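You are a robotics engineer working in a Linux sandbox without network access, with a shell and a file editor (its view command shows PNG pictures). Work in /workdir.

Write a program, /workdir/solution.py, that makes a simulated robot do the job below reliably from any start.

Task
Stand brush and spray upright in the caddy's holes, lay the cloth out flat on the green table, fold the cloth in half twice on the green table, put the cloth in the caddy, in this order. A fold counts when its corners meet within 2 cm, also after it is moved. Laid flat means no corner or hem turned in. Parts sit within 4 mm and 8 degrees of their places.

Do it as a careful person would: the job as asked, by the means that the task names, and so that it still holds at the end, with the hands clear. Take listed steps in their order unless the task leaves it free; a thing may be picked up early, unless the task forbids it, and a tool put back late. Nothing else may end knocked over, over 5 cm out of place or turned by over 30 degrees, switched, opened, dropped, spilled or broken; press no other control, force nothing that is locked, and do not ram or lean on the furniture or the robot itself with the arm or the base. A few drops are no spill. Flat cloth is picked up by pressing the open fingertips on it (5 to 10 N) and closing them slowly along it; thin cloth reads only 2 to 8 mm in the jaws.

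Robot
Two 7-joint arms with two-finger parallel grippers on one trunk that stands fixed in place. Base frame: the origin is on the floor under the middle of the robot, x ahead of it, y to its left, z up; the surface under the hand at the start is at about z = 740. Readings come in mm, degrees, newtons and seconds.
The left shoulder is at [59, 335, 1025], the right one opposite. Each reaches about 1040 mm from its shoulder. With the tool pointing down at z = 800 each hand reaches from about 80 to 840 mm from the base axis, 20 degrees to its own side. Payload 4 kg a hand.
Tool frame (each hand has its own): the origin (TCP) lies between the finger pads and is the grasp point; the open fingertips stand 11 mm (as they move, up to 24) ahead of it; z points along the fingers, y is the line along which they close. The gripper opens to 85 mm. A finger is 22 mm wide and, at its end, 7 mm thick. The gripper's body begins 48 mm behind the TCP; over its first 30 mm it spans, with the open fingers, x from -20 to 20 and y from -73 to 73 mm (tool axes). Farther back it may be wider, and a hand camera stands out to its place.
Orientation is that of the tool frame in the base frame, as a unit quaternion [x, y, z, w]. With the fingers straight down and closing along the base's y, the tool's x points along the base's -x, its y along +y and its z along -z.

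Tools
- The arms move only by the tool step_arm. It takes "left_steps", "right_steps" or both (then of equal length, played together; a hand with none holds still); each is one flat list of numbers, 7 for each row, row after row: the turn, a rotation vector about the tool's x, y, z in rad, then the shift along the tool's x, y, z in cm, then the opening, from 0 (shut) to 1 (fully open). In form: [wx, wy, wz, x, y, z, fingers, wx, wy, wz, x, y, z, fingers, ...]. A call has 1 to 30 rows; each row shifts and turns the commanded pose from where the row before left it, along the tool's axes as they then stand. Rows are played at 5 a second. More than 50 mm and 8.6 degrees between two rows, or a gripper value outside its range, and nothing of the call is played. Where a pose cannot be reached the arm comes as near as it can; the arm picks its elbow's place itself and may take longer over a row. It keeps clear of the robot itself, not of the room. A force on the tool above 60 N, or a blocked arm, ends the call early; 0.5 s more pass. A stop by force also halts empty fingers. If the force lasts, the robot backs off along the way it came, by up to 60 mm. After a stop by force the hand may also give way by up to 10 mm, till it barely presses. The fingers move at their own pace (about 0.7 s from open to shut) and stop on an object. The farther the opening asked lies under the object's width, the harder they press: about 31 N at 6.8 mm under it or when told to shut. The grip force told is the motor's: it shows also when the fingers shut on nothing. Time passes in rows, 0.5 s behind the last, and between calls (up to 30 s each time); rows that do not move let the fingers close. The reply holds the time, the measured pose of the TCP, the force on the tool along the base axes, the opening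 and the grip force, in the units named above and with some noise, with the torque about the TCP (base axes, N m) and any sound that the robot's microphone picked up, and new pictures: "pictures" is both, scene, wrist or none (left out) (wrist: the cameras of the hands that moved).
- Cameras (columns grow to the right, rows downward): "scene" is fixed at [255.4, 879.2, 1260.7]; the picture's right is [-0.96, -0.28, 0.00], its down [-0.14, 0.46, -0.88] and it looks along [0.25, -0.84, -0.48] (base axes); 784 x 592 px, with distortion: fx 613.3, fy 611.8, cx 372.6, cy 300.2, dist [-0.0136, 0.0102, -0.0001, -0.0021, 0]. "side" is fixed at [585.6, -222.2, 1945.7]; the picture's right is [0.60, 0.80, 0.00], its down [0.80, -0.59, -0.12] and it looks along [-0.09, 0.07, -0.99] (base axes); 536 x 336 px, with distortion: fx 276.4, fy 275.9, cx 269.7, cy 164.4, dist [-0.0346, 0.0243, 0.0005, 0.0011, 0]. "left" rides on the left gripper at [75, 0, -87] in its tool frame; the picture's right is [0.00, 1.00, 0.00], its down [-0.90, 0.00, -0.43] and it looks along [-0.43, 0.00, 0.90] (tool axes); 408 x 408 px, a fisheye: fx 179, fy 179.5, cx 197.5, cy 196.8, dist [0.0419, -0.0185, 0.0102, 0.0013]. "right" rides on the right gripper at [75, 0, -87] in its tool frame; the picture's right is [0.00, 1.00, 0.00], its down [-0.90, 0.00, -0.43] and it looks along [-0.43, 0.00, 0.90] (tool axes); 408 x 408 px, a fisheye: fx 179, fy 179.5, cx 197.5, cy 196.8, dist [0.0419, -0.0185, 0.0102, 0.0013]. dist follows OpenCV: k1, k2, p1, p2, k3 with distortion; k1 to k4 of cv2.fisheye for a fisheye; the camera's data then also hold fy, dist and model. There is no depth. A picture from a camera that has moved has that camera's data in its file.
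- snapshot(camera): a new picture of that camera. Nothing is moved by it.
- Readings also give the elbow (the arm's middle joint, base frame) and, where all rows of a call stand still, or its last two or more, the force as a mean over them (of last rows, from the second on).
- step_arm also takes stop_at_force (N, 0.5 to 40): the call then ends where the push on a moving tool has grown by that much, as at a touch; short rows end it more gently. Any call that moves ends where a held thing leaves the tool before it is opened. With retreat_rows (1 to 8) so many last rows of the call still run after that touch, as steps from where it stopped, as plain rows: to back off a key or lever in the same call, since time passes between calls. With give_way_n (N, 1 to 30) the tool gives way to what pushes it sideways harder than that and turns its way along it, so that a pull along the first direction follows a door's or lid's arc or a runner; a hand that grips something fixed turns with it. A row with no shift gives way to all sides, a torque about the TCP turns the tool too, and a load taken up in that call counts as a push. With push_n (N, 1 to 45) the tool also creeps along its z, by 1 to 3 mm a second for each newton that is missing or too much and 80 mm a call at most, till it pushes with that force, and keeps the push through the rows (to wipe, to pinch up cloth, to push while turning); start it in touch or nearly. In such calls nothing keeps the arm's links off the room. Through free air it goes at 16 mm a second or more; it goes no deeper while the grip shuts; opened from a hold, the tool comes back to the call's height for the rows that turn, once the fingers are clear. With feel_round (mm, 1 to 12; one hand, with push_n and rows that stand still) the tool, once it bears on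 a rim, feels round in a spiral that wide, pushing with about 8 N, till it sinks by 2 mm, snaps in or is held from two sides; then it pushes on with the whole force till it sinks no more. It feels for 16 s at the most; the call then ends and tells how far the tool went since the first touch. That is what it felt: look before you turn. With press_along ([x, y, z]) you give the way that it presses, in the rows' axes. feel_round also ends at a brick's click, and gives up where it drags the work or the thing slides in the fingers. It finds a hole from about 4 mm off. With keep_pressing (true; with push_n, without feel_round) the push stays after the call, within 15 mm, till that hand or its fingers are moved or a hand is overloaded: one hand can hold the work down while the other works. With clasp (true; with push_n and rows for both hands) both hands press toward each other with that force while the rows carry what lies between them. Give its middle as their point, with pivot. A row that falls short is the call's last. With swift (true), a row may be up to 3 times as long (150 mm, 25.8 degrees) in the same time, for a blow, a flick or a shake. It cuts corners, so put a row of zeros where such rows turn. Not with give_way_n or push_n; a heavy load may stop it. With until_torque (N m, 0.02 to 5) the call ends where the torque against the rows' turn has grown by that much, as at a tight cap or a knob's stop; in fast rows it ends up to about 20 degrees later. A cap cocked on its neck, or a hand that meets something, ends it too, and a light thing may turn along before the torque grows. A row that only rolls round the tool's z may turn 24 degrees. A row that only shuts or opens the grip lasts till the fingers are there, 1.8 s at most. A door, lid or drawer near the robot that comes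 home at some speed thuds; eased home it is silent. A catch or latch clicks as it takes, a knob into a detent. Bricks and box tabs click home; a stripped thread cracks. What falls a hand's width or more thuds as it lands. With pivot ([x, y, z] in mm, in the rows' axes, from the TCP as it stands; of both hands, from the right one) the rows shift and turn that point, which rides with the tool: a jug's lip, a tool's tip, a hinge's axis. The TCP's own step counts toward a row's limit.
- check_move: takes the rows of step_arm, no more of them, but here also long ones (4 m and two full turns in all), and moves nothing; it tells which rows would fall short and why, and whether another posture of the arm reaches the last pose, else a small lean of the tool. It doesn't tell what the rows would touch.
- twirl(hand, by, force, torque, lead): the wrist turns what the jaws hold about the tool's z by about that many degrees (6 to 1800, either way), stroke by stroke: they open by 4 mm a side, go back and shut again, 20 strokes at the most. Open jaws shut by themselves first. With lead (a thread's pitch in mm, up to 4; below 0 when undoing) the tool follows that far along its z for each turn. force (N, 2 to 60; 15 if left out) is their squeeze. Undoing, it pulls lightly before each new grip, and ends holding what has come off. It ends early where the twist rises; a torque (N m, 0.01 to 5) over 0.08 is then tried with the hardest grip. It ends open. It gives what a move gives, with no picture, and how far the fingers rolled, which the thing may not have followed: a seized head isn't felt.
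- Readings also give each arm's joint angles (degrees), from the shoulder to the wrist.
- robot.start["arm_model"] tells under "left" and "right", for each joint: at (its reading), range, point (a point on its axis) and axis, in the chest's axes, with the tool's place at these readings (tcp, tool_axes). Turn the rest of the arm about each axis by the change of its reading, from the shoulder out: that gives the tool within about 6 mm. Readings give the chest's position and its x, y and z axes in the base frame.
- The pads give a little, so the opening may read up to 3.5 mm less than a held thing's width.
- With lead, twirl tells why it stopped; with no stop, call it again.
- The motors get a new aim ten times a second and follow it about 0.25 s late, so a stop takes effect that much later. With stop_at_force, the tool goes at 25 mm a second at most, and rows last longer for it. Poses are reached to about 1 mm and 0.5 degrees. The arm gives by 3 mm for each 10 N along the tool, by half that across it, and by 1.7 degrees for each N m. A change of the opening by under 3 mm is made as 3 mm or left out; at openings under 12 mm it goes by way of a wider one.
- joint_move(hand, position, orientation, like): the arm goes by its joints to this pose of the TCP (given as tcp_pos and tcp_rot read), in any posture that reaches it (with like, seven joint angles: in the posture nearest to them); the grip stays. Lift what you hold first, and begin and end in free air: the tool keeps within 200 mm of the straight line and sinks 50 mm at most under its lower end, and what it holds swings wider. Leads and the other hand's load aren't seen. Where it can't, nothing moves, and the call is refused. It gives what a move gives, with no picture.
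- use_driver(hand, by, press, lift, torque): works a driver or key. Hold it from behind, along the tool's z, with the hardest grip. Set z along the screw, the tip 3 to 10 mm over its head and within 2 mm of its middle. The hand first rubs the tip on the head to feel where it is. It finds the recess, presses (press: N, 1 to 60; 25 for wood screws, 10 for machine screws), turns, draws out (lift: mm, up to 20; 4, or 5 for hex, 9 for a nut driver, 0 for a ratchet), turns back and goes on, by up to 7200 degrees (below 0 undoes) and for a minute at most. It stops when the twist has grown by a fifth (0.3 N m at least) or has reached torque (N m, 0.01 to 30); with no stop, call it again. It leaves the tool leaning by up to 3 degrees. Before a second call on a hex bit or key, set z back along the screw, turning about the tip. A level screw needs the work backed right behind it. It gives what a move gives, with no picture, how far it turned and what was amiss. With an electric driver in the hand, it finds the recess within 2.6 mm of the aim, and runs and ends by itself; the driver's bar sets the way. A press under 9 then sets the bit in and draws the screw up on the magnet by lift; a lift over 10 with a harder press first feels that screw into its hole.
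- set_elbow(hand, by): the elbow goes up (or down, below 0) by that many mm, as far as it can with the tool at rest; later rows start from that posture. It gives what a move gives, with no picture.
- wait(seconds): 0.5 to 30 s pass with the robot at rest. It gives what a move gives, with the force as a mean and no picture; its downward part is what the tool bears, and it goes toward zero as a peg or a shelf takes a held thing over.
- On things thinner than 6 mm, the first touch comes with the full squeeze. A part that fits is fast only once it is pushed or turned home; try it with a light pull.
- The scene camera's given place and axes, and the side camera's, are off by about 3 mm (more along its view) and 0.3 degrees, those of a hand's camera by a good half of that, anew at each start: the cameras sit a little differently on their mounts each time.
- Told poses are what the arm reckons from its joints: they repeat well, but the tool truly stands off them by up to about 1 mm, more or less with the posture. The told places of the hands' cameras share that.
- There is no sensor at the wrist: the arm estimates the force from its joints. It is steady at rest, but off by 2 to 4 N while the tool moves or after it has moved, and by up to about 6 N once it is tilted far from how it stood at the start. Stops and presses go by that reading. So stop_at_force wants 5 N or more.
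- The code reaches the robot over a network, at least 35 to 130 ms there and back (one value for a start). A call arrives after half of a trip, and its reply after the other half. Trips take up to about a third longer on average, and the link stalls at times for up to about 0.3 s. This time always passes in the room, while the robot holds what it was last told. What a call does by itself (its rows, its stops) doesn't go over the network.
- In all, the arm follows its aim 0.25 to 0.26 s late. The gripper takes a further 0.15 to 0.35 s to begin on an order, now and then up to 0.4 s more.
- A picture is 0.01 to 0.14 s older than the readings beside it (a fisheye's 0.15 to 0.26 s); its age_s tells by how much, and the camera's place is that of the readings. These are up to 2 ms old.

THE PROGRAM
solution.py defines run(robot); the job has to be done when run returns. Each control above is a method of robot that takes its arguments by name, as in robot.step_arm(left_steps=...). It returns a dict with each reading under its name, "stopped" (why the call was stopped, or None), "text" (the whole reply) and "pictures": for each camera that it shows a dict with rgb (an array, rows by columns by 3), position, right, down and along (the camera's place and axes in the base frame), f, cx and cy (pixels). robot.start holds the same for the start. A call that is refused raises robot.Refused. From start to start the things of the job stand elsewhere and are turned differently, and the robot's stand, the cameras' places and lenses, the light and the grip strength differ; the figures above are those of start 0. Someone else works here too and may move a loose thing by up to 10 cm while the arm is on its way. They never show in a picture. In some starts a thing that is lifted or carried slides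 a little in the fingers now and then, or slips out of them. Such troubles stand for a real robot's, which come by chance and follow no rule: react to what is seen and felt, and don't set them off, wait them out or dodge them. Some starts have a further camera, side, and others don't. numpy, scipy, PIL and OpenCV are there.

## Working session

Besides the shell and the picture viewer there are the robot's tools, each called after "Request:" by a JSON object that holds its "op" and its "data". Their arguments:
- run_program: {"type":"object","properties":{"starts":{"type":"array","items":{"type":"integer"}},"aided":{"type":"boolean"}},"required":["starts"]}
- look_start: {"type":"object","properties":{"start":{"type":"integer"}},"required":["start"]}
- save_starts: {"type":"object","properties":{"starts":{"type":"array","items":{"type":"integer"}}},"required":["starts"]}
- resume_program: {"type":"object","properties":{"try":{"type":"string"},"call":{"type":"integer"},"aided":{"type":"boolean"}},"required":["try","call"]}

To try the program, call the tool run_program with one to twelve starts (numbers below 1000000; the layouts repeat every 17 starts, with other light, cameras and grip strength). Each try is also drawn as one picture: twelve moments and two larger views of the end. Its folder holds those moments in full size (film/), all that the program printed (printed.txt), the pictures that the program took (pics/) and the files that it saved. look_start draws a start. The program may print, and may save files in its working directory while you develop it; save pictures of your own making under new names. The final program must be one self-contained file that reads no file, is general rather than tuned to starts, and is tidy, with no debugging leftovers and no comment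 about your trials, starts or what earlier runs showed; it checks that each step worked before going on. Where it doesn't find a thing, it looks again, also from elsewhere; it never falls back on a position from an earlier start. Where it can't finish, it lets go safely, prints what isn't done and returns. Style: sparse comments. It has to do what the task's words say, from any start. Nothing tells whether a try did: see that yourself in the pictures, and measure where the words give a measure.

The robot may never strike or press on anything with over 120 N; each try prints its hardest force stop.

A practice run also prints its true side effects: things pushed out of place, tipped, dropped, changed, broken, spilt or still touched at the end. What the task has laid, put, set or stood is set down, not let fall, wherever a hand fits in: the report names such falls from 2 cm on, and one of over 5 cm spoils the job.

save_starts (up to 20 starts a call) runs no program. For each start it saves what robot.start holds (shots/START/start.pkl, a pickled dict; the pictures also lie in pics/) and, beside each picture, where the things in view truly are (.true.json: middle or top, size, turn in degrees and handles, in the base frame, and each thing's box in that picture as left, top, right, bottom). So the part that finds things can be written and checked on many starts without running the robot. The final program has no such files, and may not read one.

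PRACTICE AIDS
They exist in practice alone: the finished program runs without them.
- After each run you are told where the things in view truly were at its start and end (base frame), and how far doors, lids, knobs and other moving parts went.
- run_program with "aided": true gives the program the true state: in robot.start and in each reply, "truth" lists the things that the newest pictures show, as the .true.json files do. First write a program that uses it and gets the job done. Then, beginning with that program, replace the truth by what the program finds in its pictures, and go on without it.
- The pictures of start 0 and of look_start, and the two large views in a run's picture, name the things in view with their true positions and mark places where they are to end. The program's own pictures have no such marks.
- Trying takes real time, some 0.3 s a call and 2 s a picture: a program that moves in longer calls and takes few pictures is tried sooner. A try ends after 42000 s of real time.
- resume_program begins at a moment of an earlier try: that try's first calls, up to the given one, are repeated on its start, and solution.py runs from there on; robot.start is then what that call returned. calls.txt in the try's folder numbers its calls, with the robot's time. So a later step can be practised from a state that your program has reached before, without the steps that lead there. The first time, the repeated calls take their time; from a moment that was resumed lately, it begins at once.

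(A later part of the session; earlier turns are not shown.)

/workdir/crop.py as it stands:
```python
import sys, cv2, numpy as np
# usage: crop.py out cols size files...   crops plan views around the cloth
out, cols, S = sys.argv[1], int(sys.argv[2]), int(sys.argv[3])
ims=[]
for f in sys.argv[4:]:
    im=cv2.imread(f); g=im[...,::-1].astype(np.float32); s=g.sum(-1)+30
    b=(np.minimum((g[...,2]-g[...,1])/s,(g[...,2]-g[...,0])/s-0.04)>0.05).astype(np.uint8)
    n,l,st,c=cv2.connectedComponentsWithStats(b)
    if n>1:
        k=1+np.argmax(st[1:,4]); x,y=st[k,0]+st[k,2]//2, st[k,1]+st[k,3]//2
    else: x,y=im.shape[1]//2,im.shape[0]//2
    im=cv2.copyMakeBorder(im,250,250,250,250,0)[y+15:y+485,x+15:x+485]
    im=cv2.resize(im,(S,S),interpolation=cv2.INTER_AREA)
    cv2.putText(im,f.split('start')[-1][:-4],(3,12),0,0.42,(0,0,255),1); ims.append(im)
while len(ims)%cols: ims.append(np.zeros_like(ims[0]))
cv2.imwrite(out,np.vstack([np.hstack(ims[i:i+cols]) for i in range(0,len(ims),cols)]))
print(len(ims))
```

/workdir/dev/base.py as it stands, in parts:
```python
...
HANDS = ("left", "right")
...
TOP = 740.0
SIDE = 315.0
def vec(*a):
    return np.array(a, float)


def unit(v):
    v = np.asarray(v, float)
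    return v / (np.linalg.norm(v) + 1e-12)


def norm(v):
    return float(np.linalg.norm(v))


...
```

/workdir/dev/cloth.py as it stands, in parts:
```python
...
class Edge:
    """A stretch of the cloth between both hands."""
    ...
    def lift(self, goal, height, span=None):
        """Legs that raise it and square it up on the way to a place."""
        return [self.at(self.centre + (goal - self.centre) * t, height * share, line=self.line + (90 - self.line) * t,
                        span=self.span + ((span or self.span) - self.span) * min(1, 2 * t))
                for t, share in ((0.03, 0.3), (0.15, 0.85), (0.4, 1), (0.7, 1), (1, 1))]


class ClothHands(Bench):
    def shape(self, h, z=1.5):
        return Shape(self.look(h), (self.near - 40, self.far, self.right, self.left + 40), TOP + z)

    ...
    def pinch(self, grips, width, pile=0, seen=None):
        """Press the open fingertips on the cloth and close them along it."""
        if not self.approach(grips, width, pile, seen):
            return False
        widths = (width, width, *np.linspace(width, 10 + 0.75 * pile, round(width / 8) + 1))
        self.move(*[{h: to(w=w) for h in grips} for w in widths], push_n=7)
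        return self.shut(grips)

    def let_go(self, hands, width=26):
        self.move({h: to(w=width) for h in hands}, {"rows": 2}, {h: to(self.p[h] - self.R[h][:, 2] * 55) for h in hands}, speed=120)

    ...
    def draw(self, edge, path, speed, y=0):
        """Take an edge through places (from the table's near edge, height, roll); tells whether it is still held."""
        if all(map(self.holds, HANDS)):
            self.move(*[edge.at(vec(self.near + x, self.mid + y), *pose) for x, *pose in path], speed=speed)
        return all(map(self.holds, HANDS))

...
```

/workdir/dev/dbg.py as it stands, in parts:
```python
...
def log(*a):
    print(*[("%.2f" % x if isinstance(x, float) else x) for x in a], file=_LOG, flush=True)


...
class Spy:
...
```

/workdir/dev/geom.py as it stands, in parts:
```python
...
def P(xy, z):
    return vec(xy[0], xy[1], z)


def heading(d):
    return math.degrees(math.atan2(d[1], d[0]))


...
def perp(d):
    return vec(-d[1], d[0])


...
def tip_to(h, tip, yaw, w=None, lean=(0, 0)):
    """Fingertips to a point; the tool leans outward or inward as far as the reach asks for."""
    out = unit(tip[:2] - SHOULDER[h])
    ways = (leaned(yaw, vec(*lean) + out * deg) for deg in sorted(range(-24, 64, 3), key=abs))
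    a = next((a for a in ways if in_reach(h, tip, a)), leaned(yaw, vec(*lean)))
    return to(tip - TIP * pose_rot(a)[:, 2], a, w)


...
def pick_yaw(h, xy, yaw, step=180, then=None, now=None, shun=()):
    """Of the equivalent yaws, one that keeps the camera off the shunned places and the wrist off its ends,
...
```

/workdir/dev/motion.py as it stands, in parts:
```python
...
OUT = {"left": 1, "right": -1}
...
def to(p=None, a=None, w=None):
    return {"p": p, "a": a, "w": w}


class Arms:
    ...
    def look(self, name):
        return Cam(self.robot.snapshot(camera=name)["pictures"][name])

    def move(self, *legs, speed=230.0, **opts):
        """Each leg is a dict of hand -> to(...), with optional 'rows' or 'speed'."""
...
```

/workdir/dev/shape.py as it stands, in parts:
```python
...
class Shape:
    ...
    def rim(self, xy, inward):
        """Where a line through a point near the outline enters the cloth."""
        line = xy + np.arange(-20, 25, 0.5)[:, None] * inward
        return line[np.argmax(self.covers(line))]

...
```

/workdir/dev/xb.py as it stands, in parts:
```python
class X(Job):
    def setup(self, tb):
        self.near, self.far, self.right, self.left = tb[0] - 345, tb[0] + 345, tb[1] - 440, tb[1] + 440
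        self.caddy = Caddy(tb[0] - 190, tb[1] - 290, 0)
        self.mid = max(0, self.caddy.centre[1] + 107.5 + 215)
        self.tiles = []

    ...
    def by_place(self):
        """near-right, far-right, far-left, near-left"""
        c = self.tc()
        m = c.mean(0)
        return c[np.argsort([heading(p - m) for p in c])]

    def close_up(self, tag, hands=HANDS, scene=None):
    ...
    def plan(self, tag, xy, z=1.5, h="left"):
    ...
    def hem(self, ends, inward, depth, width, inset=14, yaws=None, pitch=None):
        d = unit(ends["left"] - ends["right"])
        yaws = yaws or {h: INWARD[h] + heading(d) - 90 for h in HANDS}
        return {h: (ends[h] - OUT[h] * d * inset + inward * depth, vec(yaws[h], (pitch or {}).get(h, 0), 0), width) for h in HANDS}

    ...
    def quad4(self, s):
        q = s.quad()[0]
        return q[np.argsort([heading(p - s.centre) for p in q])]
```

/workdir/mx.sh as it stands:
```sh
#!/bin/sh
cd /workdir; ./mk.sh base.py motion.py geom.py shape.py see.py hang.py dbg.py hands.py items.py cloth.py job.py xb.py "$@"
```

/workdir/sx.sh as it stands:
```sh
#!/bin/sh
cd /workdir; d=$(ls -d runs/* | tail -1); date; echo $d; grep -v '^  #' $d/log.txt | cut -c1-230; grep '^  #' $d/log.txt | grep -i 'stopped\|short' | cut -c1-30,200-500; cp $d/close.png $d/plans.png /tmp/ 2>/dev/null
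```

View /tmp/a.png

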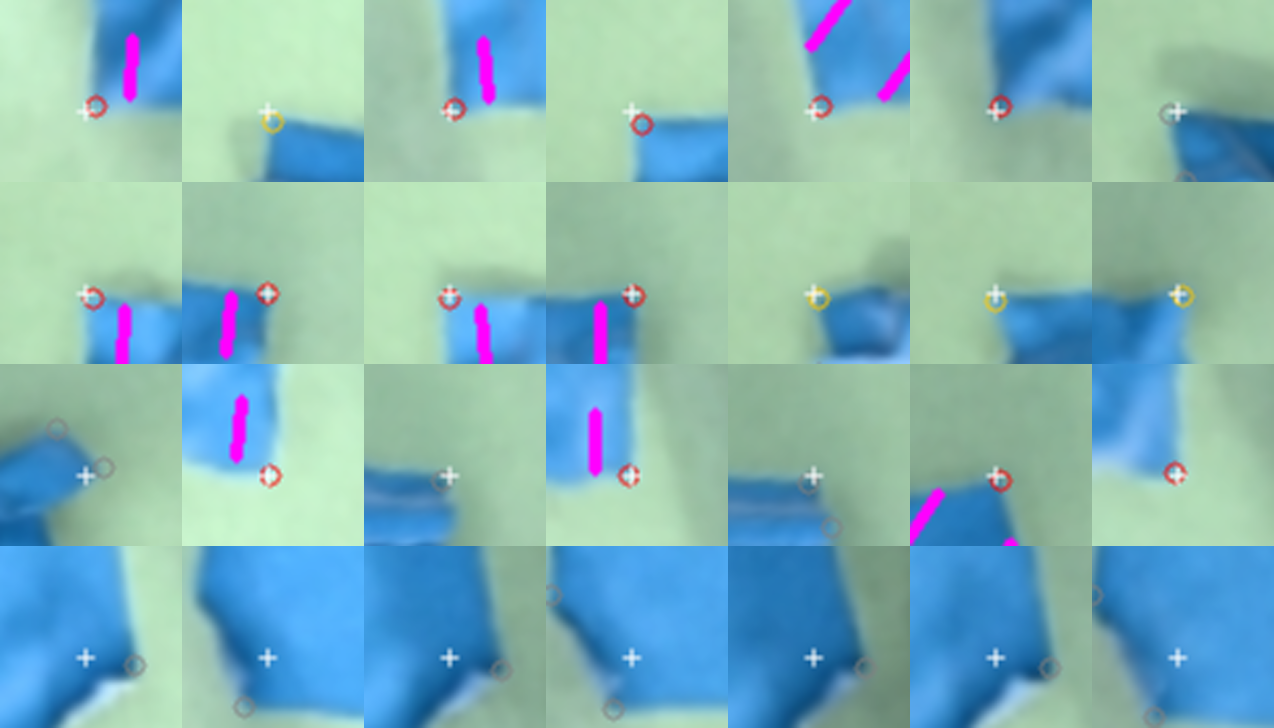

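View /tmp/b.png

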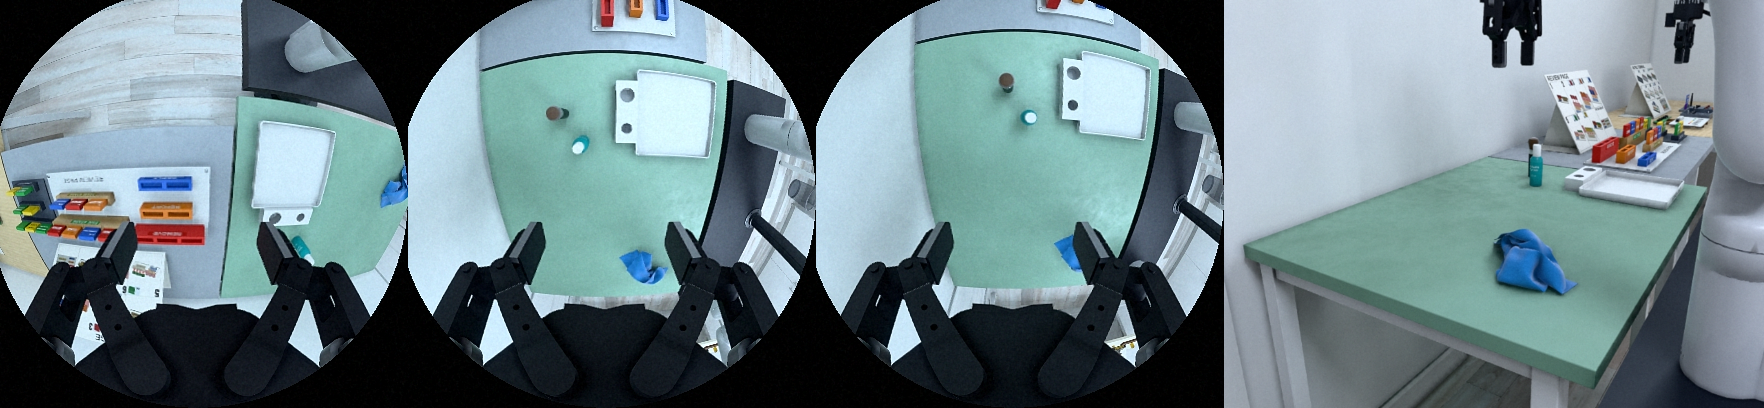

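```bash
cd /workdir && cat > dev/x8.py <<'E'


def run(robot):
    robot = Spy(robot)
    j = X(robot)
    j.setup((585, -40))
    j.look("left")
    nr, fr, fl, nl = j.by_place()[:, :2]
    g = j.hem({"left": fl, "right": fr}, vec(-1, 0), 30, 40, inset=14)
    j.pinch({h: g[h][:2] for h in HANDS}, 40)
    edge = Edge(j)
    j.move(*edge.lift(vec(600, j.mid), 110)[:2])
    j.draw(edge, [(330, 100), (385, 26)], 200)
    j.draw(edge, [(385 - 34, 4)], 80)
    j.let_go(HANDS)
    s = j.plan("laid", (450, 0))

    def stand(h, xy, yaw, z, w=3, a=None):
        return tip_to(h, P(xy, TOP + z), yaw, w)

    # left edge: anchor near (left hand), slide far (right hand)
    nr, fr, fl, nl = j.quad4(s)
    d = unit(fl - nl)
    a, b = nl + d * 60 - perp(d) * 22, nl - perp(d) * 22
    yaws = {h: pick_yaw(h, a, heading(d) + 90, now=j.a[h][0]) for h in HANDS}
    start, end = b + d * (norm(fl - nl) - 70), b + d * 335
    pose = lambda z: {"left": stand("left", a, yaws["left"], z), "right": stand("right", start, yaws["right"], z)}
    j.move(pose(100), pose(22), {**pose(4), "speed": 100})
    j.move({"left": to(), "rows": 3}, push_n=14, keep_pressing=True)
    j.move({"right": to(), "rows": 2}, {"right": to(j.p["right"] + P(end - start, 0) / 2)}, push_n=5, speed=80)
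    j.close_up("half", ["right"], P(start, TOP))
    j.move({"right": to(j.p["right"] + P(end - start, 0) / 2)}, push_n=5, speed=80)
    j.close_up("slid", ["right"], P(start, TOP))
    s = j.plan("slid", (450, 0))

    # right edge: both on the hems, moving apart
    nr, fr, fl, nl = j.quad4(s)
    d = unit(fr - nr)
    pts = {"right": s.rim(nr + perp(d) * 22, d) + d * 8, "left": s.rim(fr + perp(d) * 22, -d) - d * 6}
    slack = SIDE - 14 - norm(pts["left"] - pts["right"])
    yaws = {h: pick_yaw(h, pts[h], heading(d) + 90, now=j.a[h][0]) for h in HANDS}
    pose = lambda z: {h: stand(h, pts[h], yaws[h], z) for h in HANDS}
    j.move(pose(100), pose(22), {**pose(4), "speed": 100})
    j.move({"left": to(), "right": to(), "rows": 3}, {h: to(j.p[h] + P(d, 0) * OUT[h] * (slack / 2 + 5)) for h in HANDS}, {"rows": 1}, push_n=6, speed=50)
    log("slack", slack)
    j.close_up("apart", HANDS)
    s = j.plan("apart", (450, 0))
E
./mx.sh x8.py; python3 - <<'E'
import numpy as np,cv2,glob
for f in sorted(glob.glob('/workdir/runs/028_start*/pics/00[4-6]_right.png'))+sorted(glob.glob('/workdir/runs/016_start*/pics/00[4-6]_right.png')):
    im=cv2.imread(f)[...,::-1].astype(float)
    m=np.median(im[170:230,130:200].reshape(-1,3),0); s=m.sum()+30
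    print(f.split('runs/')[1][:12],m,'r %.3f b %.3f'%((m[1]-m[0])/s,(m[1]-m[2])/s))
E
```

```text
ok
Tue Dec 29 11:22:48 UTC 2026
028_start36/ [119. 153. 138.] r 0.077 b 0.034
028_start37/ [132. 162. 134.] r 0.066 b 0.061
028_start38/ [164. 215. 176.] r 0.087 b 0.067
028_start39/ [133. 164. 140.] r 0.066 b 0.051
028_start40/ [141. 176. 151.] r 0.070 b 0.050
028_start41/ [170. 216. 180.] r 0.077 b 0.060
028_start42/ [132. 164. 137.] r 0.069 b 0.058
028_start43/ [144. 170. 140.] r 0.054 b 0.062
028_start44/ [124. 179. 170.] r 0.109 b 0.018
028_start45/ [135. 172. 153.] r 0.076 b 0.039
028_start51/ [126. 155. 129.] r 0.066 b 0.059
028_start52/ [121. 154. 128.] r 0.076 b 0.060
016_start24/ [133. 170. 150.] r 0.077 b 0.041
016_start25/ [115. 144. 123.] r 0.070 b 0.051
016_start26/ [158. 198. 166.] r 0.072 b 0.058
016_start27/ [150. 184. 160.] r 0.065 b 0.046
016_start28/ [145. 170. 134.] r 0.052 b 0.075
016_start29/ [163. 197. 161.] r 0.062 b 0.065
016_start30/ [138. 174. 140.] r 0.075 b 0.071
016_start31/ [118. 151. 135.] r 0.076 b 0.037
016_start32/ [148. 173. 140.] r 0.051 b 0.067
016_start33/ [139. 178. 154.] r 0.078 b 0.048
016_start34/ [177. 224. 193.] r 0.075 b 0.050
016_start35/ [172. 201. 167.] r 0.051 b 0.060
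```

Request:
{"op": "resume_program", "data": {"try": "016_start24", "call": 96, "aided": true}}

```text
start 24: the program ran to its end; ended at 247 s after 27 calls; force stops 0; side effects: none; picture: runs/029_start24/film.png
truly, at the start (base frame, mm): dusting brush middle [720.0, -318.0, 797.0], turned 94.0 degrees; screen spray middle [683.0, -422.0, 796.0], turned 70.0 degrees; cloth middle [488.0, 274.0, 758.0], its own corners [[577.0, 211.0, 741.0], [493.0, 225.0, 741.0], [390.0, 318.0, 741.0], [562.0, 260.0, 741.0]], 18% lying open; green table top [585.0, -40.0, 740.0], turned -90.0 degrees; caddy top [395.0, -330.0, 744.0], turned -90.0 degrees; caddy middle [420.0, -330.0, 757.0], turned -90.0 degrees
truly, at the end (base frame, mm): dusting brush middle [527.0, -289.0, 801.0], turned 94.0 degrees; screen spray middle [528.0, -369.0, 800.0], turned 70.0 degrees; cloth middle [548.0, -11.0, 743.0], its own corners [[629.0, 149.0, 742.0], [681.0, -159.0, 741.0], [390.0, -142.0, 743.0], [469.0, 163.0, 742.0]], 75% lying open; green table top [585.0, -40.0, 740.0], turned -90.0 degrees; caddy top [395.0, -330.0, 744.0], turned -90.0 degrees; caddy middle [420.0, -330.0, 757.0], turned -90.0 degrees
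```

```bash
cd /workdir && ./sx.sh; grep '^  #' runs/029_start24/log.txt | grep push | cut -c1-250; python3 -c "
import cv2,numpy as np
a,b=cv2.imread('/tmp/close.png'),cv2.imread('/tmp/plans.png')
w=max(a.shape[1],b.shape[1]); p=lambda x:cv2.copyMakeBorder(x,0,0,0,w-x.shape[1],0)
cv2.imwrite('/tmp/a.png',np.vstack([p(a),p(b)]))"
```

```text
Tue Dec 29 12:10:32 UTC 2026
runs/029_start24
-- PLAN laid t 222.00 open 0.55 top 768.00 [[634, 155, 741], [634, -156, 741], [447, -146, 746], [467, 164, 742]]
   stage? area 0.547 stray 8.6 skew 6.3 whole True [164.2 185.  310.3 313.2] gaps [167. 187. 311. 311. 354. 361.] open 0.55
-- half t 233.20 open 0.55 top 768.00 [[634, 155, 741], [634, -156, 741], [447, -146, 746], [467, 164, 742]] r: w1.9 rel[  -9.2  141.1 -129.8]
-- slid t 234.70 open 0.55 top 768.00 [[634, 155, 741], [634, -156, 741], [447, -146, 746], [467, 164, 742]] r: w1.9 rel[ -55.5  145.4 -120.4]
-- PLAN slid t 238.70 open 0.55 top 768.00 [[634, 155, 741], [634, -156, 741], [447, -146, 746], [467, 164, 742]]
   stage? area 0.546 stray 8.0 skew 6.4 whole True [164.5 185.  309.5 313.3] gaps [167. 187. 311. 311. 354. 361.] open 0.55
slack 131.05
-- apart t 245.30 open 0.75 top 758.00 [[630, 149, 742], [682, -160, 742], [394, -143, 741], [469, 163, 742]] l: w2.5 rel[  6.6 -24.6  -0.1] r: w1.9 rel[-11.9 -22.6  -0.6]
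-- PLAN apart t 247.40 open 0.75 top 758.00 [[629, 149, 742], [681, -159, 741], [390, -142, 743], [469, 163, 742]]
   stage? area 0.375 stray 43.6 skew 25.8 whole False [ 22.8 172.7 300.7 302.5] gaps [161. 292. 312. 315. 377. 386.] open 0.75
  #12 t=229.1  | l [503.2, 117nd out of reach, approached as far as the arm can: row 10 (row 10: the arm would meet the other arm; short by 44.0 mm and 3.0 degrees)
  #17 t=234.7 {'push_n': 5} | ts end (1 is at the shoulder); short by 14.0 mm and 0.0 degrees)
  #23 t=245.3 {'push_n': 6} | 09] left hand out of reach, approached as far as the arm can: row 9 (row 9: joint 4 at its end (1 is at the shoulder); short by 4.0 mm and 0.0 degrees)
  #26 t=247.4  | l [672.5, -13d out of reach, approached as far as the arm can: row 1 (row 1: joint 4 at its end (1 is at the shoulder); short by 11.0 mm and 0.0 degrees)
  #4 t=209.3 {'push_n': 7} | l [691.9, 142.6, 765.7] F[-0.3, 0.9, 8.7] w5.6 g2.9 j[29, 66, 34, 54, -33, 68, -90] | r [693.2, -143.8, 766.0] F[0.9, -0.1, 6.4] w6.8 g0.2 j[23, 64, 17, 53, -16, 65, -98]
  #13 t=230.7 {'push_n': 14, 'keep_pressing': True} | l [503.4, 117.7, 888.4] F[-2.9, 0.1, 0.7] w2.8 g0.1 j[-11, 53, -70, 90, 52, 73, -139]
  #14 t=233.2 {'push_n': 5} | r [643.1, 14.1, 894.8] F[-1.0, 0.1, 0.5] w1.9 g0.0 j[34, 60, 13, 36, -11, 85, -112]
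  #17 t=234.7 {'push_n': 5} | r [689.4, 9.7, 885.4] F[1.6, -1.3, -1.7] w1.9 g0.0 j[28, 76, 13, 1, -13, 103, -114] right hand out of reach, approached as far as the arm can: row 4 (row 4: joint 4 at its end (1 is at the shoulder); short by 14.0 mm and
  #23 t=245.3 {'push_n': 6} | l [673.4, -133.5, 765.9] F[-2.0, -0.9, 7.1] w2.5 g0.1 j[37, 87, -82, 2, 81, 86, 54] | r [405.8, -120.4, 765.6] F[2.4, -0.3, 4.6] w1.9 g0.1 j[39, 38, 12, 115, -15, 28, -109] left hand out of reach, approached as far as th
```

View /tmp/a.png

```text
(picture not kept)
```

```bash
cd /workdir; for k in 36 39 52 37 45 40; do echo "## $k"; grep -v '^  #' runs/028_start$k/log.txt | grep -A3 '^== .* \(tent\|first\|end0\)' | grep '^==\|pinched' | sed 's/real=[0-9]* true//; s/call=[0-9]* //' | cut -c1-140; done; python3 crop.py /tmp/a.png 6 285 runs/028_start36/{06,13,15,18}_tent.png runs/028_start39/{05,11,14,17,20}_tent.png runs/028_start52/{05,12}_tent.png runs/028_start37/{06,08,15,18}_tent.png runs/028_start45/{06,09}_tent.png runs/028_start40/{06,08}_tent.png runs/028_start41/{08,15,18}_tent.png runs/028_start43/{13,18}_tent.png
```

```text
## 36
== 03 first t=61.2  [[593, 173, 742], [503, 159, 741], [396, 245, 741], [568, 209, 741]] top 789.0 open 0.18
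   pinched 4.40
== 04 hang t=84.2  [[538, -55, 971], [545, 21, 1016], [495, 27, 1214], [497, 33, 1149]] top 1288.0 open 0.1
== 06 tent t=120.0  [[343, -208, 741], [548, -33, 741], [352, 204, 741], [480, 68, 745]] top 775.0 open 0.55
   pinched 2.70
== 11 first t=272.6  [[578, -142, 741], [548, 172, 741], [304, 152, 745], [328, -157, 741]] top 758.0 open 0.81
   pinched 2.00
== 12 hang t=295.5  [[510, 15, 1047], [551, -81, 906], [511, -12, 977], [517, -6, 1189]] top 1262.0 open 0.14
== 13 tent t=312.9  [[455, -115, 741], [377, 186, 741], [463, 41, 741], [305, -108, 750]] top 779.0 open 0.37
== 14 hang t=321.7  [[539, -23, 969], [544, 26, 1231], [556, -31, 1061], [462, -6, 896]] top 1281.0 open 0.11
== 15 tent t=339.1  [[541, -62, 743], [378, 205, 743], [522, 51, 741], [346, -191, 754]] top 801.0 open 0.5
   pinched 2.70
== 16 first t=364.8  [[471, 87, 741], [328, 200, 743], [519, 150, 742], [503, -156, 742]] top 779.0 open 0.44
   pinched 2.70
== 17 hang t=390.7  [[505, 15, 1007], [522, 45, 1269], [561, 44, 1011], [526, -50, 878]] top 1271.0 open 0.15
== 18 tent t=410.7  [[540, 0, 741], [333, 220, 753], [542, 10, 741], [344, -197, 766]] top 788.0 open 0.44
   pinched 3.10
== 19 end0 t=436.5  [[526, 140, 749], [227, 144, 756], [524, 145, 748], [499, -154, 750]] top 768.0 open 0.46
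## 39
== 03 first t=79.9  [[454, 98, 741], [362, 95, 741], [263, 104, 741], [406, 128, 770]] top 807.0 open 0.21
   pinched 3.20
== 04 hang t=101.4  [[540, 84, 925], [476, 7, 1010], [519, 40, 1221], [578, 61, 1074]] top 1275.0 open 0.1
== 05 tent t=120.0  [[345, -171, 755], [446, 3, 741], [360, 136, 760], [493, 50, 743]] top 784.0 open 0.38
   pinched 2.30
== 06 first t=148.6  [[528, -151, 744], [241, -128, 741], [248, 176, 741], [544, 151, 743]] top 758.0 open 0.91
   pinched 0.00
== 09 first t=230.8  [[586, 153, 743], [588, -158, 741], [301, -100, 741], [379, 195, 743]] top 762.0 open 0.8
   pinched 4.30
== 10 hang t=254.3  [[518, 53, 1265], [554, -24, 989], [475, -24, 917], [471, 56, 1088]] top 1276.0 open 0.09
== 11 tent t=270.4  [[338, 205, 745], [481, -24, 741], [345, -185, 771], [468, 55, 741]] top 786.0 open 0.51
   pinched 2.30
== 12 first t=292.0  [[230, -161, 741], [294, -107, 741], [514, -90, 742], [328, -121, 742]] top 784.0 open 0.34
   pinched 2.90
== 13 hang t=314.4  [[540, -42, 968], [554, 15, 894], [488, -31, 1054], [530, -37, 1207]] top 1270.0 open 0.15
== 14 tent t=332.3  [[532, 59, 742], [350, 208, 752], [519, -35, 741], [400, -167, 741]] top 784.0 open 0.47
   pinched 3.20
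== 15 first t=356.9  [[431, -105, 741], [511, 138, 741], [523, -146, 753], [306, -184, 741]] top 773.0 open 0.4
   pinched 3.50
== 16 hang t=374.1  [[479, -73, 1006], [558, 41, 906], [449, -70, 1090], [507, -10, 1231]] top 1279.0 open 0.11
== 17 tent t=390.1  [[508, 36, 753], [352, 205, 759], [496, -45, 747], [321, -190, 741]] top 791.0 open 0.45
   pinched 3.20
== 18 first t=415.1  [[469, -105, 741], [513, 152, 746], [523, -144, 752], [304, -183, 741]] top 766.0 open 0.42
   pinched 3.20
== 19 hang t=438.4  [[522, 65, 1006], [518, 38, 1281], [512, 57, 1010], [517, -51, 885]] top 1281.0 open 0.14
== 20 tent t=459.8  [[541, 23, 754], [326, 211, 767], [527, -15, 748], [344, -196, 754]] top 786.0 open 0.47
   pinched 2.90
== 21 end0 t=483.8  [[524, 148, 753], [233, 146, 761], [524, 124, 747], [510, -148, 745]] top 769.0 open 0.46
## 52
== 03 first t=64.5  [[580, 186, 743], [504, 200, 741], [405, 323, 741], [544, 232, 783]] top 793.0 open 0.16
   pinched 3.60
== 04 hang t=86.1  [[517, 100, 1267], [549, 66, 1092], [534, 64, 933], [578, -10, 1058]] top 1276.0 open 0.1
== 05 tent t=103.2  [[341, 239, 747], [417, 75, 754], [344, -126, 763], [522, 101, 741]] top 779.0 open 0.38
   pinched 2.10
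== 10 first t=274.1  [[320, 200, 742], [331, -116, 741], [632, -112, 742], [629, 197, 741]] top 758.0 open 0.94
   pinched 3.10
== 11 hang t=291.6  [[515, 44, 1272], [558, 70, 991], [477, 139, 864], [613, 81, 1011]] top 1272.0 open 0.11
== 12 tent t=308.6  [[342, 260, 782], [541, 80, 741], [364, -163, 744], [507, 54, 747]] top 782.0 open 0.5
   pinched 1.60
== 13 first t=332.0  [[286, 203, 761], [586, 170, 741], [572, -106, 741], [571, 156, 750]] top 768.0 open 0.48
   pinched 2.30
== 14 hang t=354.6  [[463, 96, 998], [506, 98, 1236], [584, 110, 980], [507, 87, 1114]] top 1260.0 open 0.12
== 17 first t=415.9  [[538, 98, 744], [514, 8, 741], [473, -70, 754], [424, 28, 758]] top 812.0 open 0.19
   pinched 6.00
== 18 hang t=436.9  [[535, 21, 1032], [503, 19, 1175], [483, 89, 1242], [554, 111, 1152]] top 1303.0 open 0.1
== 20 tent t=469.2  [[329, 243, 741], [540, 59, 749], [349, -135, 767], [561, 51, 741]] top 785.0 open 0.42
   pinched 2.30
== 21 end0 t=497.3  [[280, 169, 741], [570, 183, 746], [569, -114, 741], [309, -67, 742]] top 772.0 open 0.69
## 37
== 03 first t=60.9  [[510, 79, 742], [457, 149, 741], [359, 208, 741], [352, 239, 741]] top 799.0 open 0.23
   pinched 4.10
== 04 hang t=86.0  [[520, -77, 999], [555, -5, 1050], [470, -28, 1204], [468, 6, 1235]] top 1284.0 open 0.1
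== 06 tent t=125.1  [[357, -205, 741], [371, 87, 741], [366, 208, 745], [306, 78, 741]] top 786.0 open 0.29
== 07 hang t=134.2  [[511, -36, 915], [552, -56, 1099], [539, 41, 1234], [560, -30, 1079]] top 1300.0 open 0.07
== 08 tent t=151.0  [[344, -183, 759], [530, 40, 741], [344, 230, 742], [519, 10, 741]] top 792.0 open 0.48
   pinched 1.10
== 13 first t=311.4  [[348, -156, 742], [630, -156, 741], [621, 152, 741], [351, 156, 742]] top 762.0 open 0.87
   pinched 2.40
== 14 hang t=334.2  [[522, 15, 1267], [495, -10, 998], [570, 45, 877], [496, -38, 974]] top 1272.0 open 0.1
== 15 tent t=352.0  [[309, -159, 741], [465, -19, 744], [345, 225, 767], [441, 31, 741]] top 794.0 open 0.41
   pinched 0.00
== 16 first t=371.2  [[302, -161, 741], [465, -19, 743], [327, 225, 745], [442, 31, 741]] top 767.0 open 0.47
   pinched 3.50
== 17 hang t=391.1  [[471, 15, 929], [535, 15, 1041], [527, 67, 1282], [502, 23, 1081]] top 1282.0 open 0.1
== 18 tent t=409.3  [[346, -172, 745], [510, -20, 741], [338, 219, 764], [460, 43, 741]] top 793.0 open 0.44
   pinched 2.40
== 19 end0 t=436.2  [[500, -50, 741], [378, -103, 747], [298, -112, 746], [307, -140, 754]] top 795.0 open 0.24
## 45
== 04 first t=87.5  [[616, 194, 743], [528, 211, 741], [440, 223, 745], [588, 198, 758]] top 811.0 open 0.19
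   pinched 6.00
== 05 hang t=115.1  [[494, 33, 899], [582, 71, 1072], [559, -5, 1228], [532, 77, 1010]] top 1273.0 open 0.1
== 06 tent t=133.2  [[367, -173, 741], [486, 68, 743], [391, 180, 750], [516, 41, 743]] top 783.0 open 0.42
   pinched 1.20
== 07 first t=154.7  [[497, -86, 770], [401, -68, 758], [285, -161, 741], [377, -138, 741]] top 806.0 open 0.24
   pinched 5.20
== 08 hang t=174.6  [[519, 2, 1256], [493, -20, 1048], [523, 2, 885], [519, 72, 1032]] top 1275.0 open 0.08
== 09 tent t=191.8  [[324, -153, 743], [483, -12, 741], [354, 207, 741], [318, 69, 741]] top 778.0 open 0.36
   pinched 2.00
== 10 first t=215.9  [[365, -193, 745], [647, -139, 741], [640, 122, 741], [454, 53, 741]] top 766.0 open 0.54
   pinched 2.40
== 11 hang t=237.9  [[496, -29, 1006], [527, 82, 875], [549, 14, 986], [525, 5, 1273]] top 1273.0 open 0.15
== 12 tent t=255.1  [[563, 44, 744], [377, -185, 748], [305, -52, 741], [329, 217, 773]] top 773.0 open 0.64
   pinched 2.80
== 15 first t=350.9  [[319, 151, 744], [606, 159, 750], [632, -150, 741], [331, -156, 746]] top 758.0 open 0.94
   pinched 2.80
== 16 hang t=368.5  [[519, 5, 1276], [606, 25, 1018], [498, 94, 871], [563, 97, 1000]] top 1282.0 open 0.1
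== 17 tent t=384.9  [[320, 245, 741], [494, 6, 755], [339, -200, 741], [511, 6, 748]] top 778.0 open 0.43
   pinched 2.40
== 19 end0 t=443.6  [[340, 149, 749], [602, 145, 752], [608, -165, 742], [332, -148, 741]] top 765.0 open 0.82
## 40
== 03 first t=62.2  [[509, 207, 741], [426, 222, 741], [315, 273, 744], [485, 215, 763]] top 832.0 open 0.16
   pinched 4.10
== 04 hang t=83.9  [[555, 62, 952], [545, 67, 1077], [523, -15, 1258], [559, 75, 1152]] top 1293.0 open 0.09
== 06 tent t=118.5  [[352, -194, 742], [385, 106, 754], [351, 215, 776], [340, 40, 741]] top 788.0 open 0.27
== 07 hang t=127.4  [[473, 41, 901], [504, 33, 1040], [521, 62, 1284], [552, 18, 1037]] top 1300.0 open 0.09
== 08 tent t=146.9  [[349, -180, 741], [381, -17, 743], [322, 222, 741], [397, -12, 741]] top 773.0 open 0.32
== 09 first t=151.7  [[341, -185, 743], [381, -17, 743], [322, 222, 741], [397, -12, 741]] top 768.0 open 0.33
   pinched 3.50
== 10 hang t=170.7  [[458, -22, 923], [503, 4, 1055], [493, 64, 1255], [522, 33, 1059]] top 1280.0 open 0.09
== 11 tent t=186.9  [[345, -184, 748], [415, 51, 741], [345, 236, 741], [518, 16, 755]] top 786.0 open 0.42
   pinched 2.40
== 16 first t=342.7  [[304, -153, 744], [314, 160, 741], [610, 153, 742], [598, -162, 745]] top 753.0 open 0.94
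   pinched 2.40
== 17 hang t=361.0  [[516, 11, 1271], [477, -70, 985], [593, -66, 868], [516, 21, 997]] top 1276.0 open 0.14
== 18 tent t=377.8  [[312, -211, 744], [454, 35, 741], [344, 223, 747], [531, -14, 745]] top 783.0 open 0.49
   pinched 2.40
== 19 first t=401.7  [[238, -153, 743], [292, 139, 765], [548, 138, 741], [527, -168, 743]] top 765.0 open 0.86
   pinched 2.70
== 20 hang t=423.3  [[471, -37, 884], [470, -20, 1034], [513, 56, 1259], [523, 26, 1006]] top 1270.0 open 0.11
== 21 tent t=440.3  [[345, -198, 749], [517, 30, 741], [349, 233, 748], [535, -16, 757]] top 770.0 open 0.45
   pinched 2.40
== 22 end0 t=464.6  [[537, -131, 746], [243, -101, 759], [248, 185, 749], [550, 128, 742]] top 764.0 open 0.86
24
```

View /tmp/a.png

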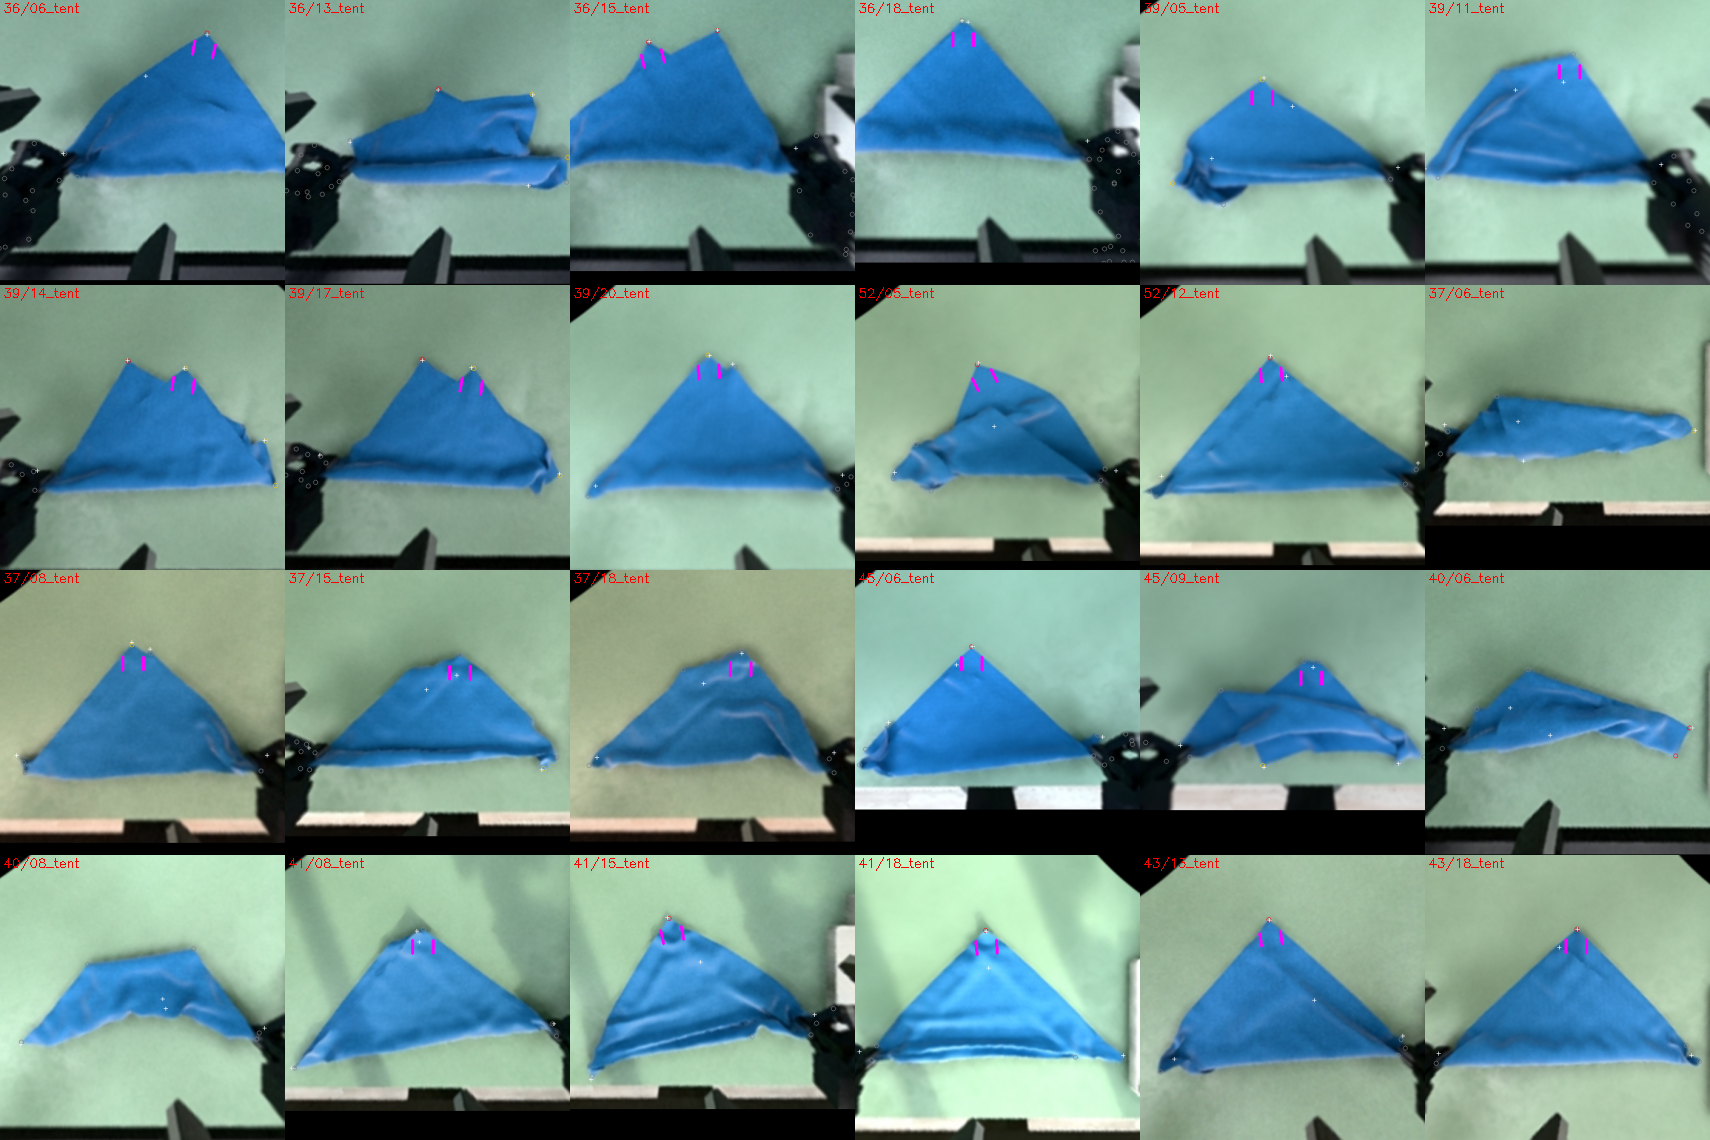

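```bash
cd /workdir; ls; ls dev; wc -l dev/*.py; cat mk.sh mx.sh sx.sh
```

```text
__pycache__
b2.py
b3.py
brief.py
crop.py
dev
mk.sh
mont.py
mx.sh
pics
runs
shots
show_truth.py
solution.py
start0
sx.sh
base.py
cloth.py
cloth_v1.py
dbg.py
e1.py
e2.py
e3.py
e4.py
exbase.py
exp_col.py
geom.py
hands.py
hang.py
items.py
job.py
job0.py
mock.py
mock6.py
mock7.py
motion.py
offline.py
old
see.py
shape.py
t1.py
t2.py
t3.py
t4.py
t5.py
t6.py
x1.py
x2.py
x3.py
x4.py
x5.py
x6.py
x7.py
x8.py
xb.py
    83 dev/base.py
   335 dev/cloth.py
   315 dev/cloth_v1.py
    86 dev/dbg.py
    34 dev/e1.py
    25 dev/e2.py
    16 dev/e3.py
    35 dev/e4.py
    82 dev/exbase.py
    21 dev/exp_col.py
    67 dev/geom.py
    84 dev/hands.py
    39 dev/hang.py
   190 dev/items.py
    79 dev/job.py
    22 dev/job0.py
    98 dev/mock.py
    36 dev/mock6.py
    44 dev/mock7.py
   100 dev/motion.py
    15 dev/offline.py
   219 dev/see.py
   134 dev/shape.py
    31 dev/t1.py
    36 dev/t2.py
   110 dev/t3.py
    56 dev/t4.py
    40 dev/t5.py
   101 dev/t6.py
    25 dev/x1.py
    51 dev/x2.py
    53 dev/x3.py
    40 dev/x4.py
    50 dev/x5.py
    11 dev/x6.py
    34 dev/x7.py
    47 dev/x8.py
    95 dev/xb.py
  2939 total
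#!/bin/sh
cd /workdir/dev; cat "$@" > ../solution.py; python3 -m py_compile ../solution.py && echo ok; date
#!/bin/sh
cd /workdir; ./mk.sh base.py motion.py geom.py shape.py see.py hang.py dbg.py hands.py items.py cloth.py job.py xb.py "$@"
#!/bin/sh
cd /workdir; d=$(ls -d runs/* | tail -1); date; echo $d; grep -v '^  #' $d/log.txt | cut -c1-230; grep '^  #' $d/log.txt | grep -i 'stopped\|short' | cut -c1-30,200-500; cp $d/close.png $d/plans.png /tmp/ 2>/dev/null
```

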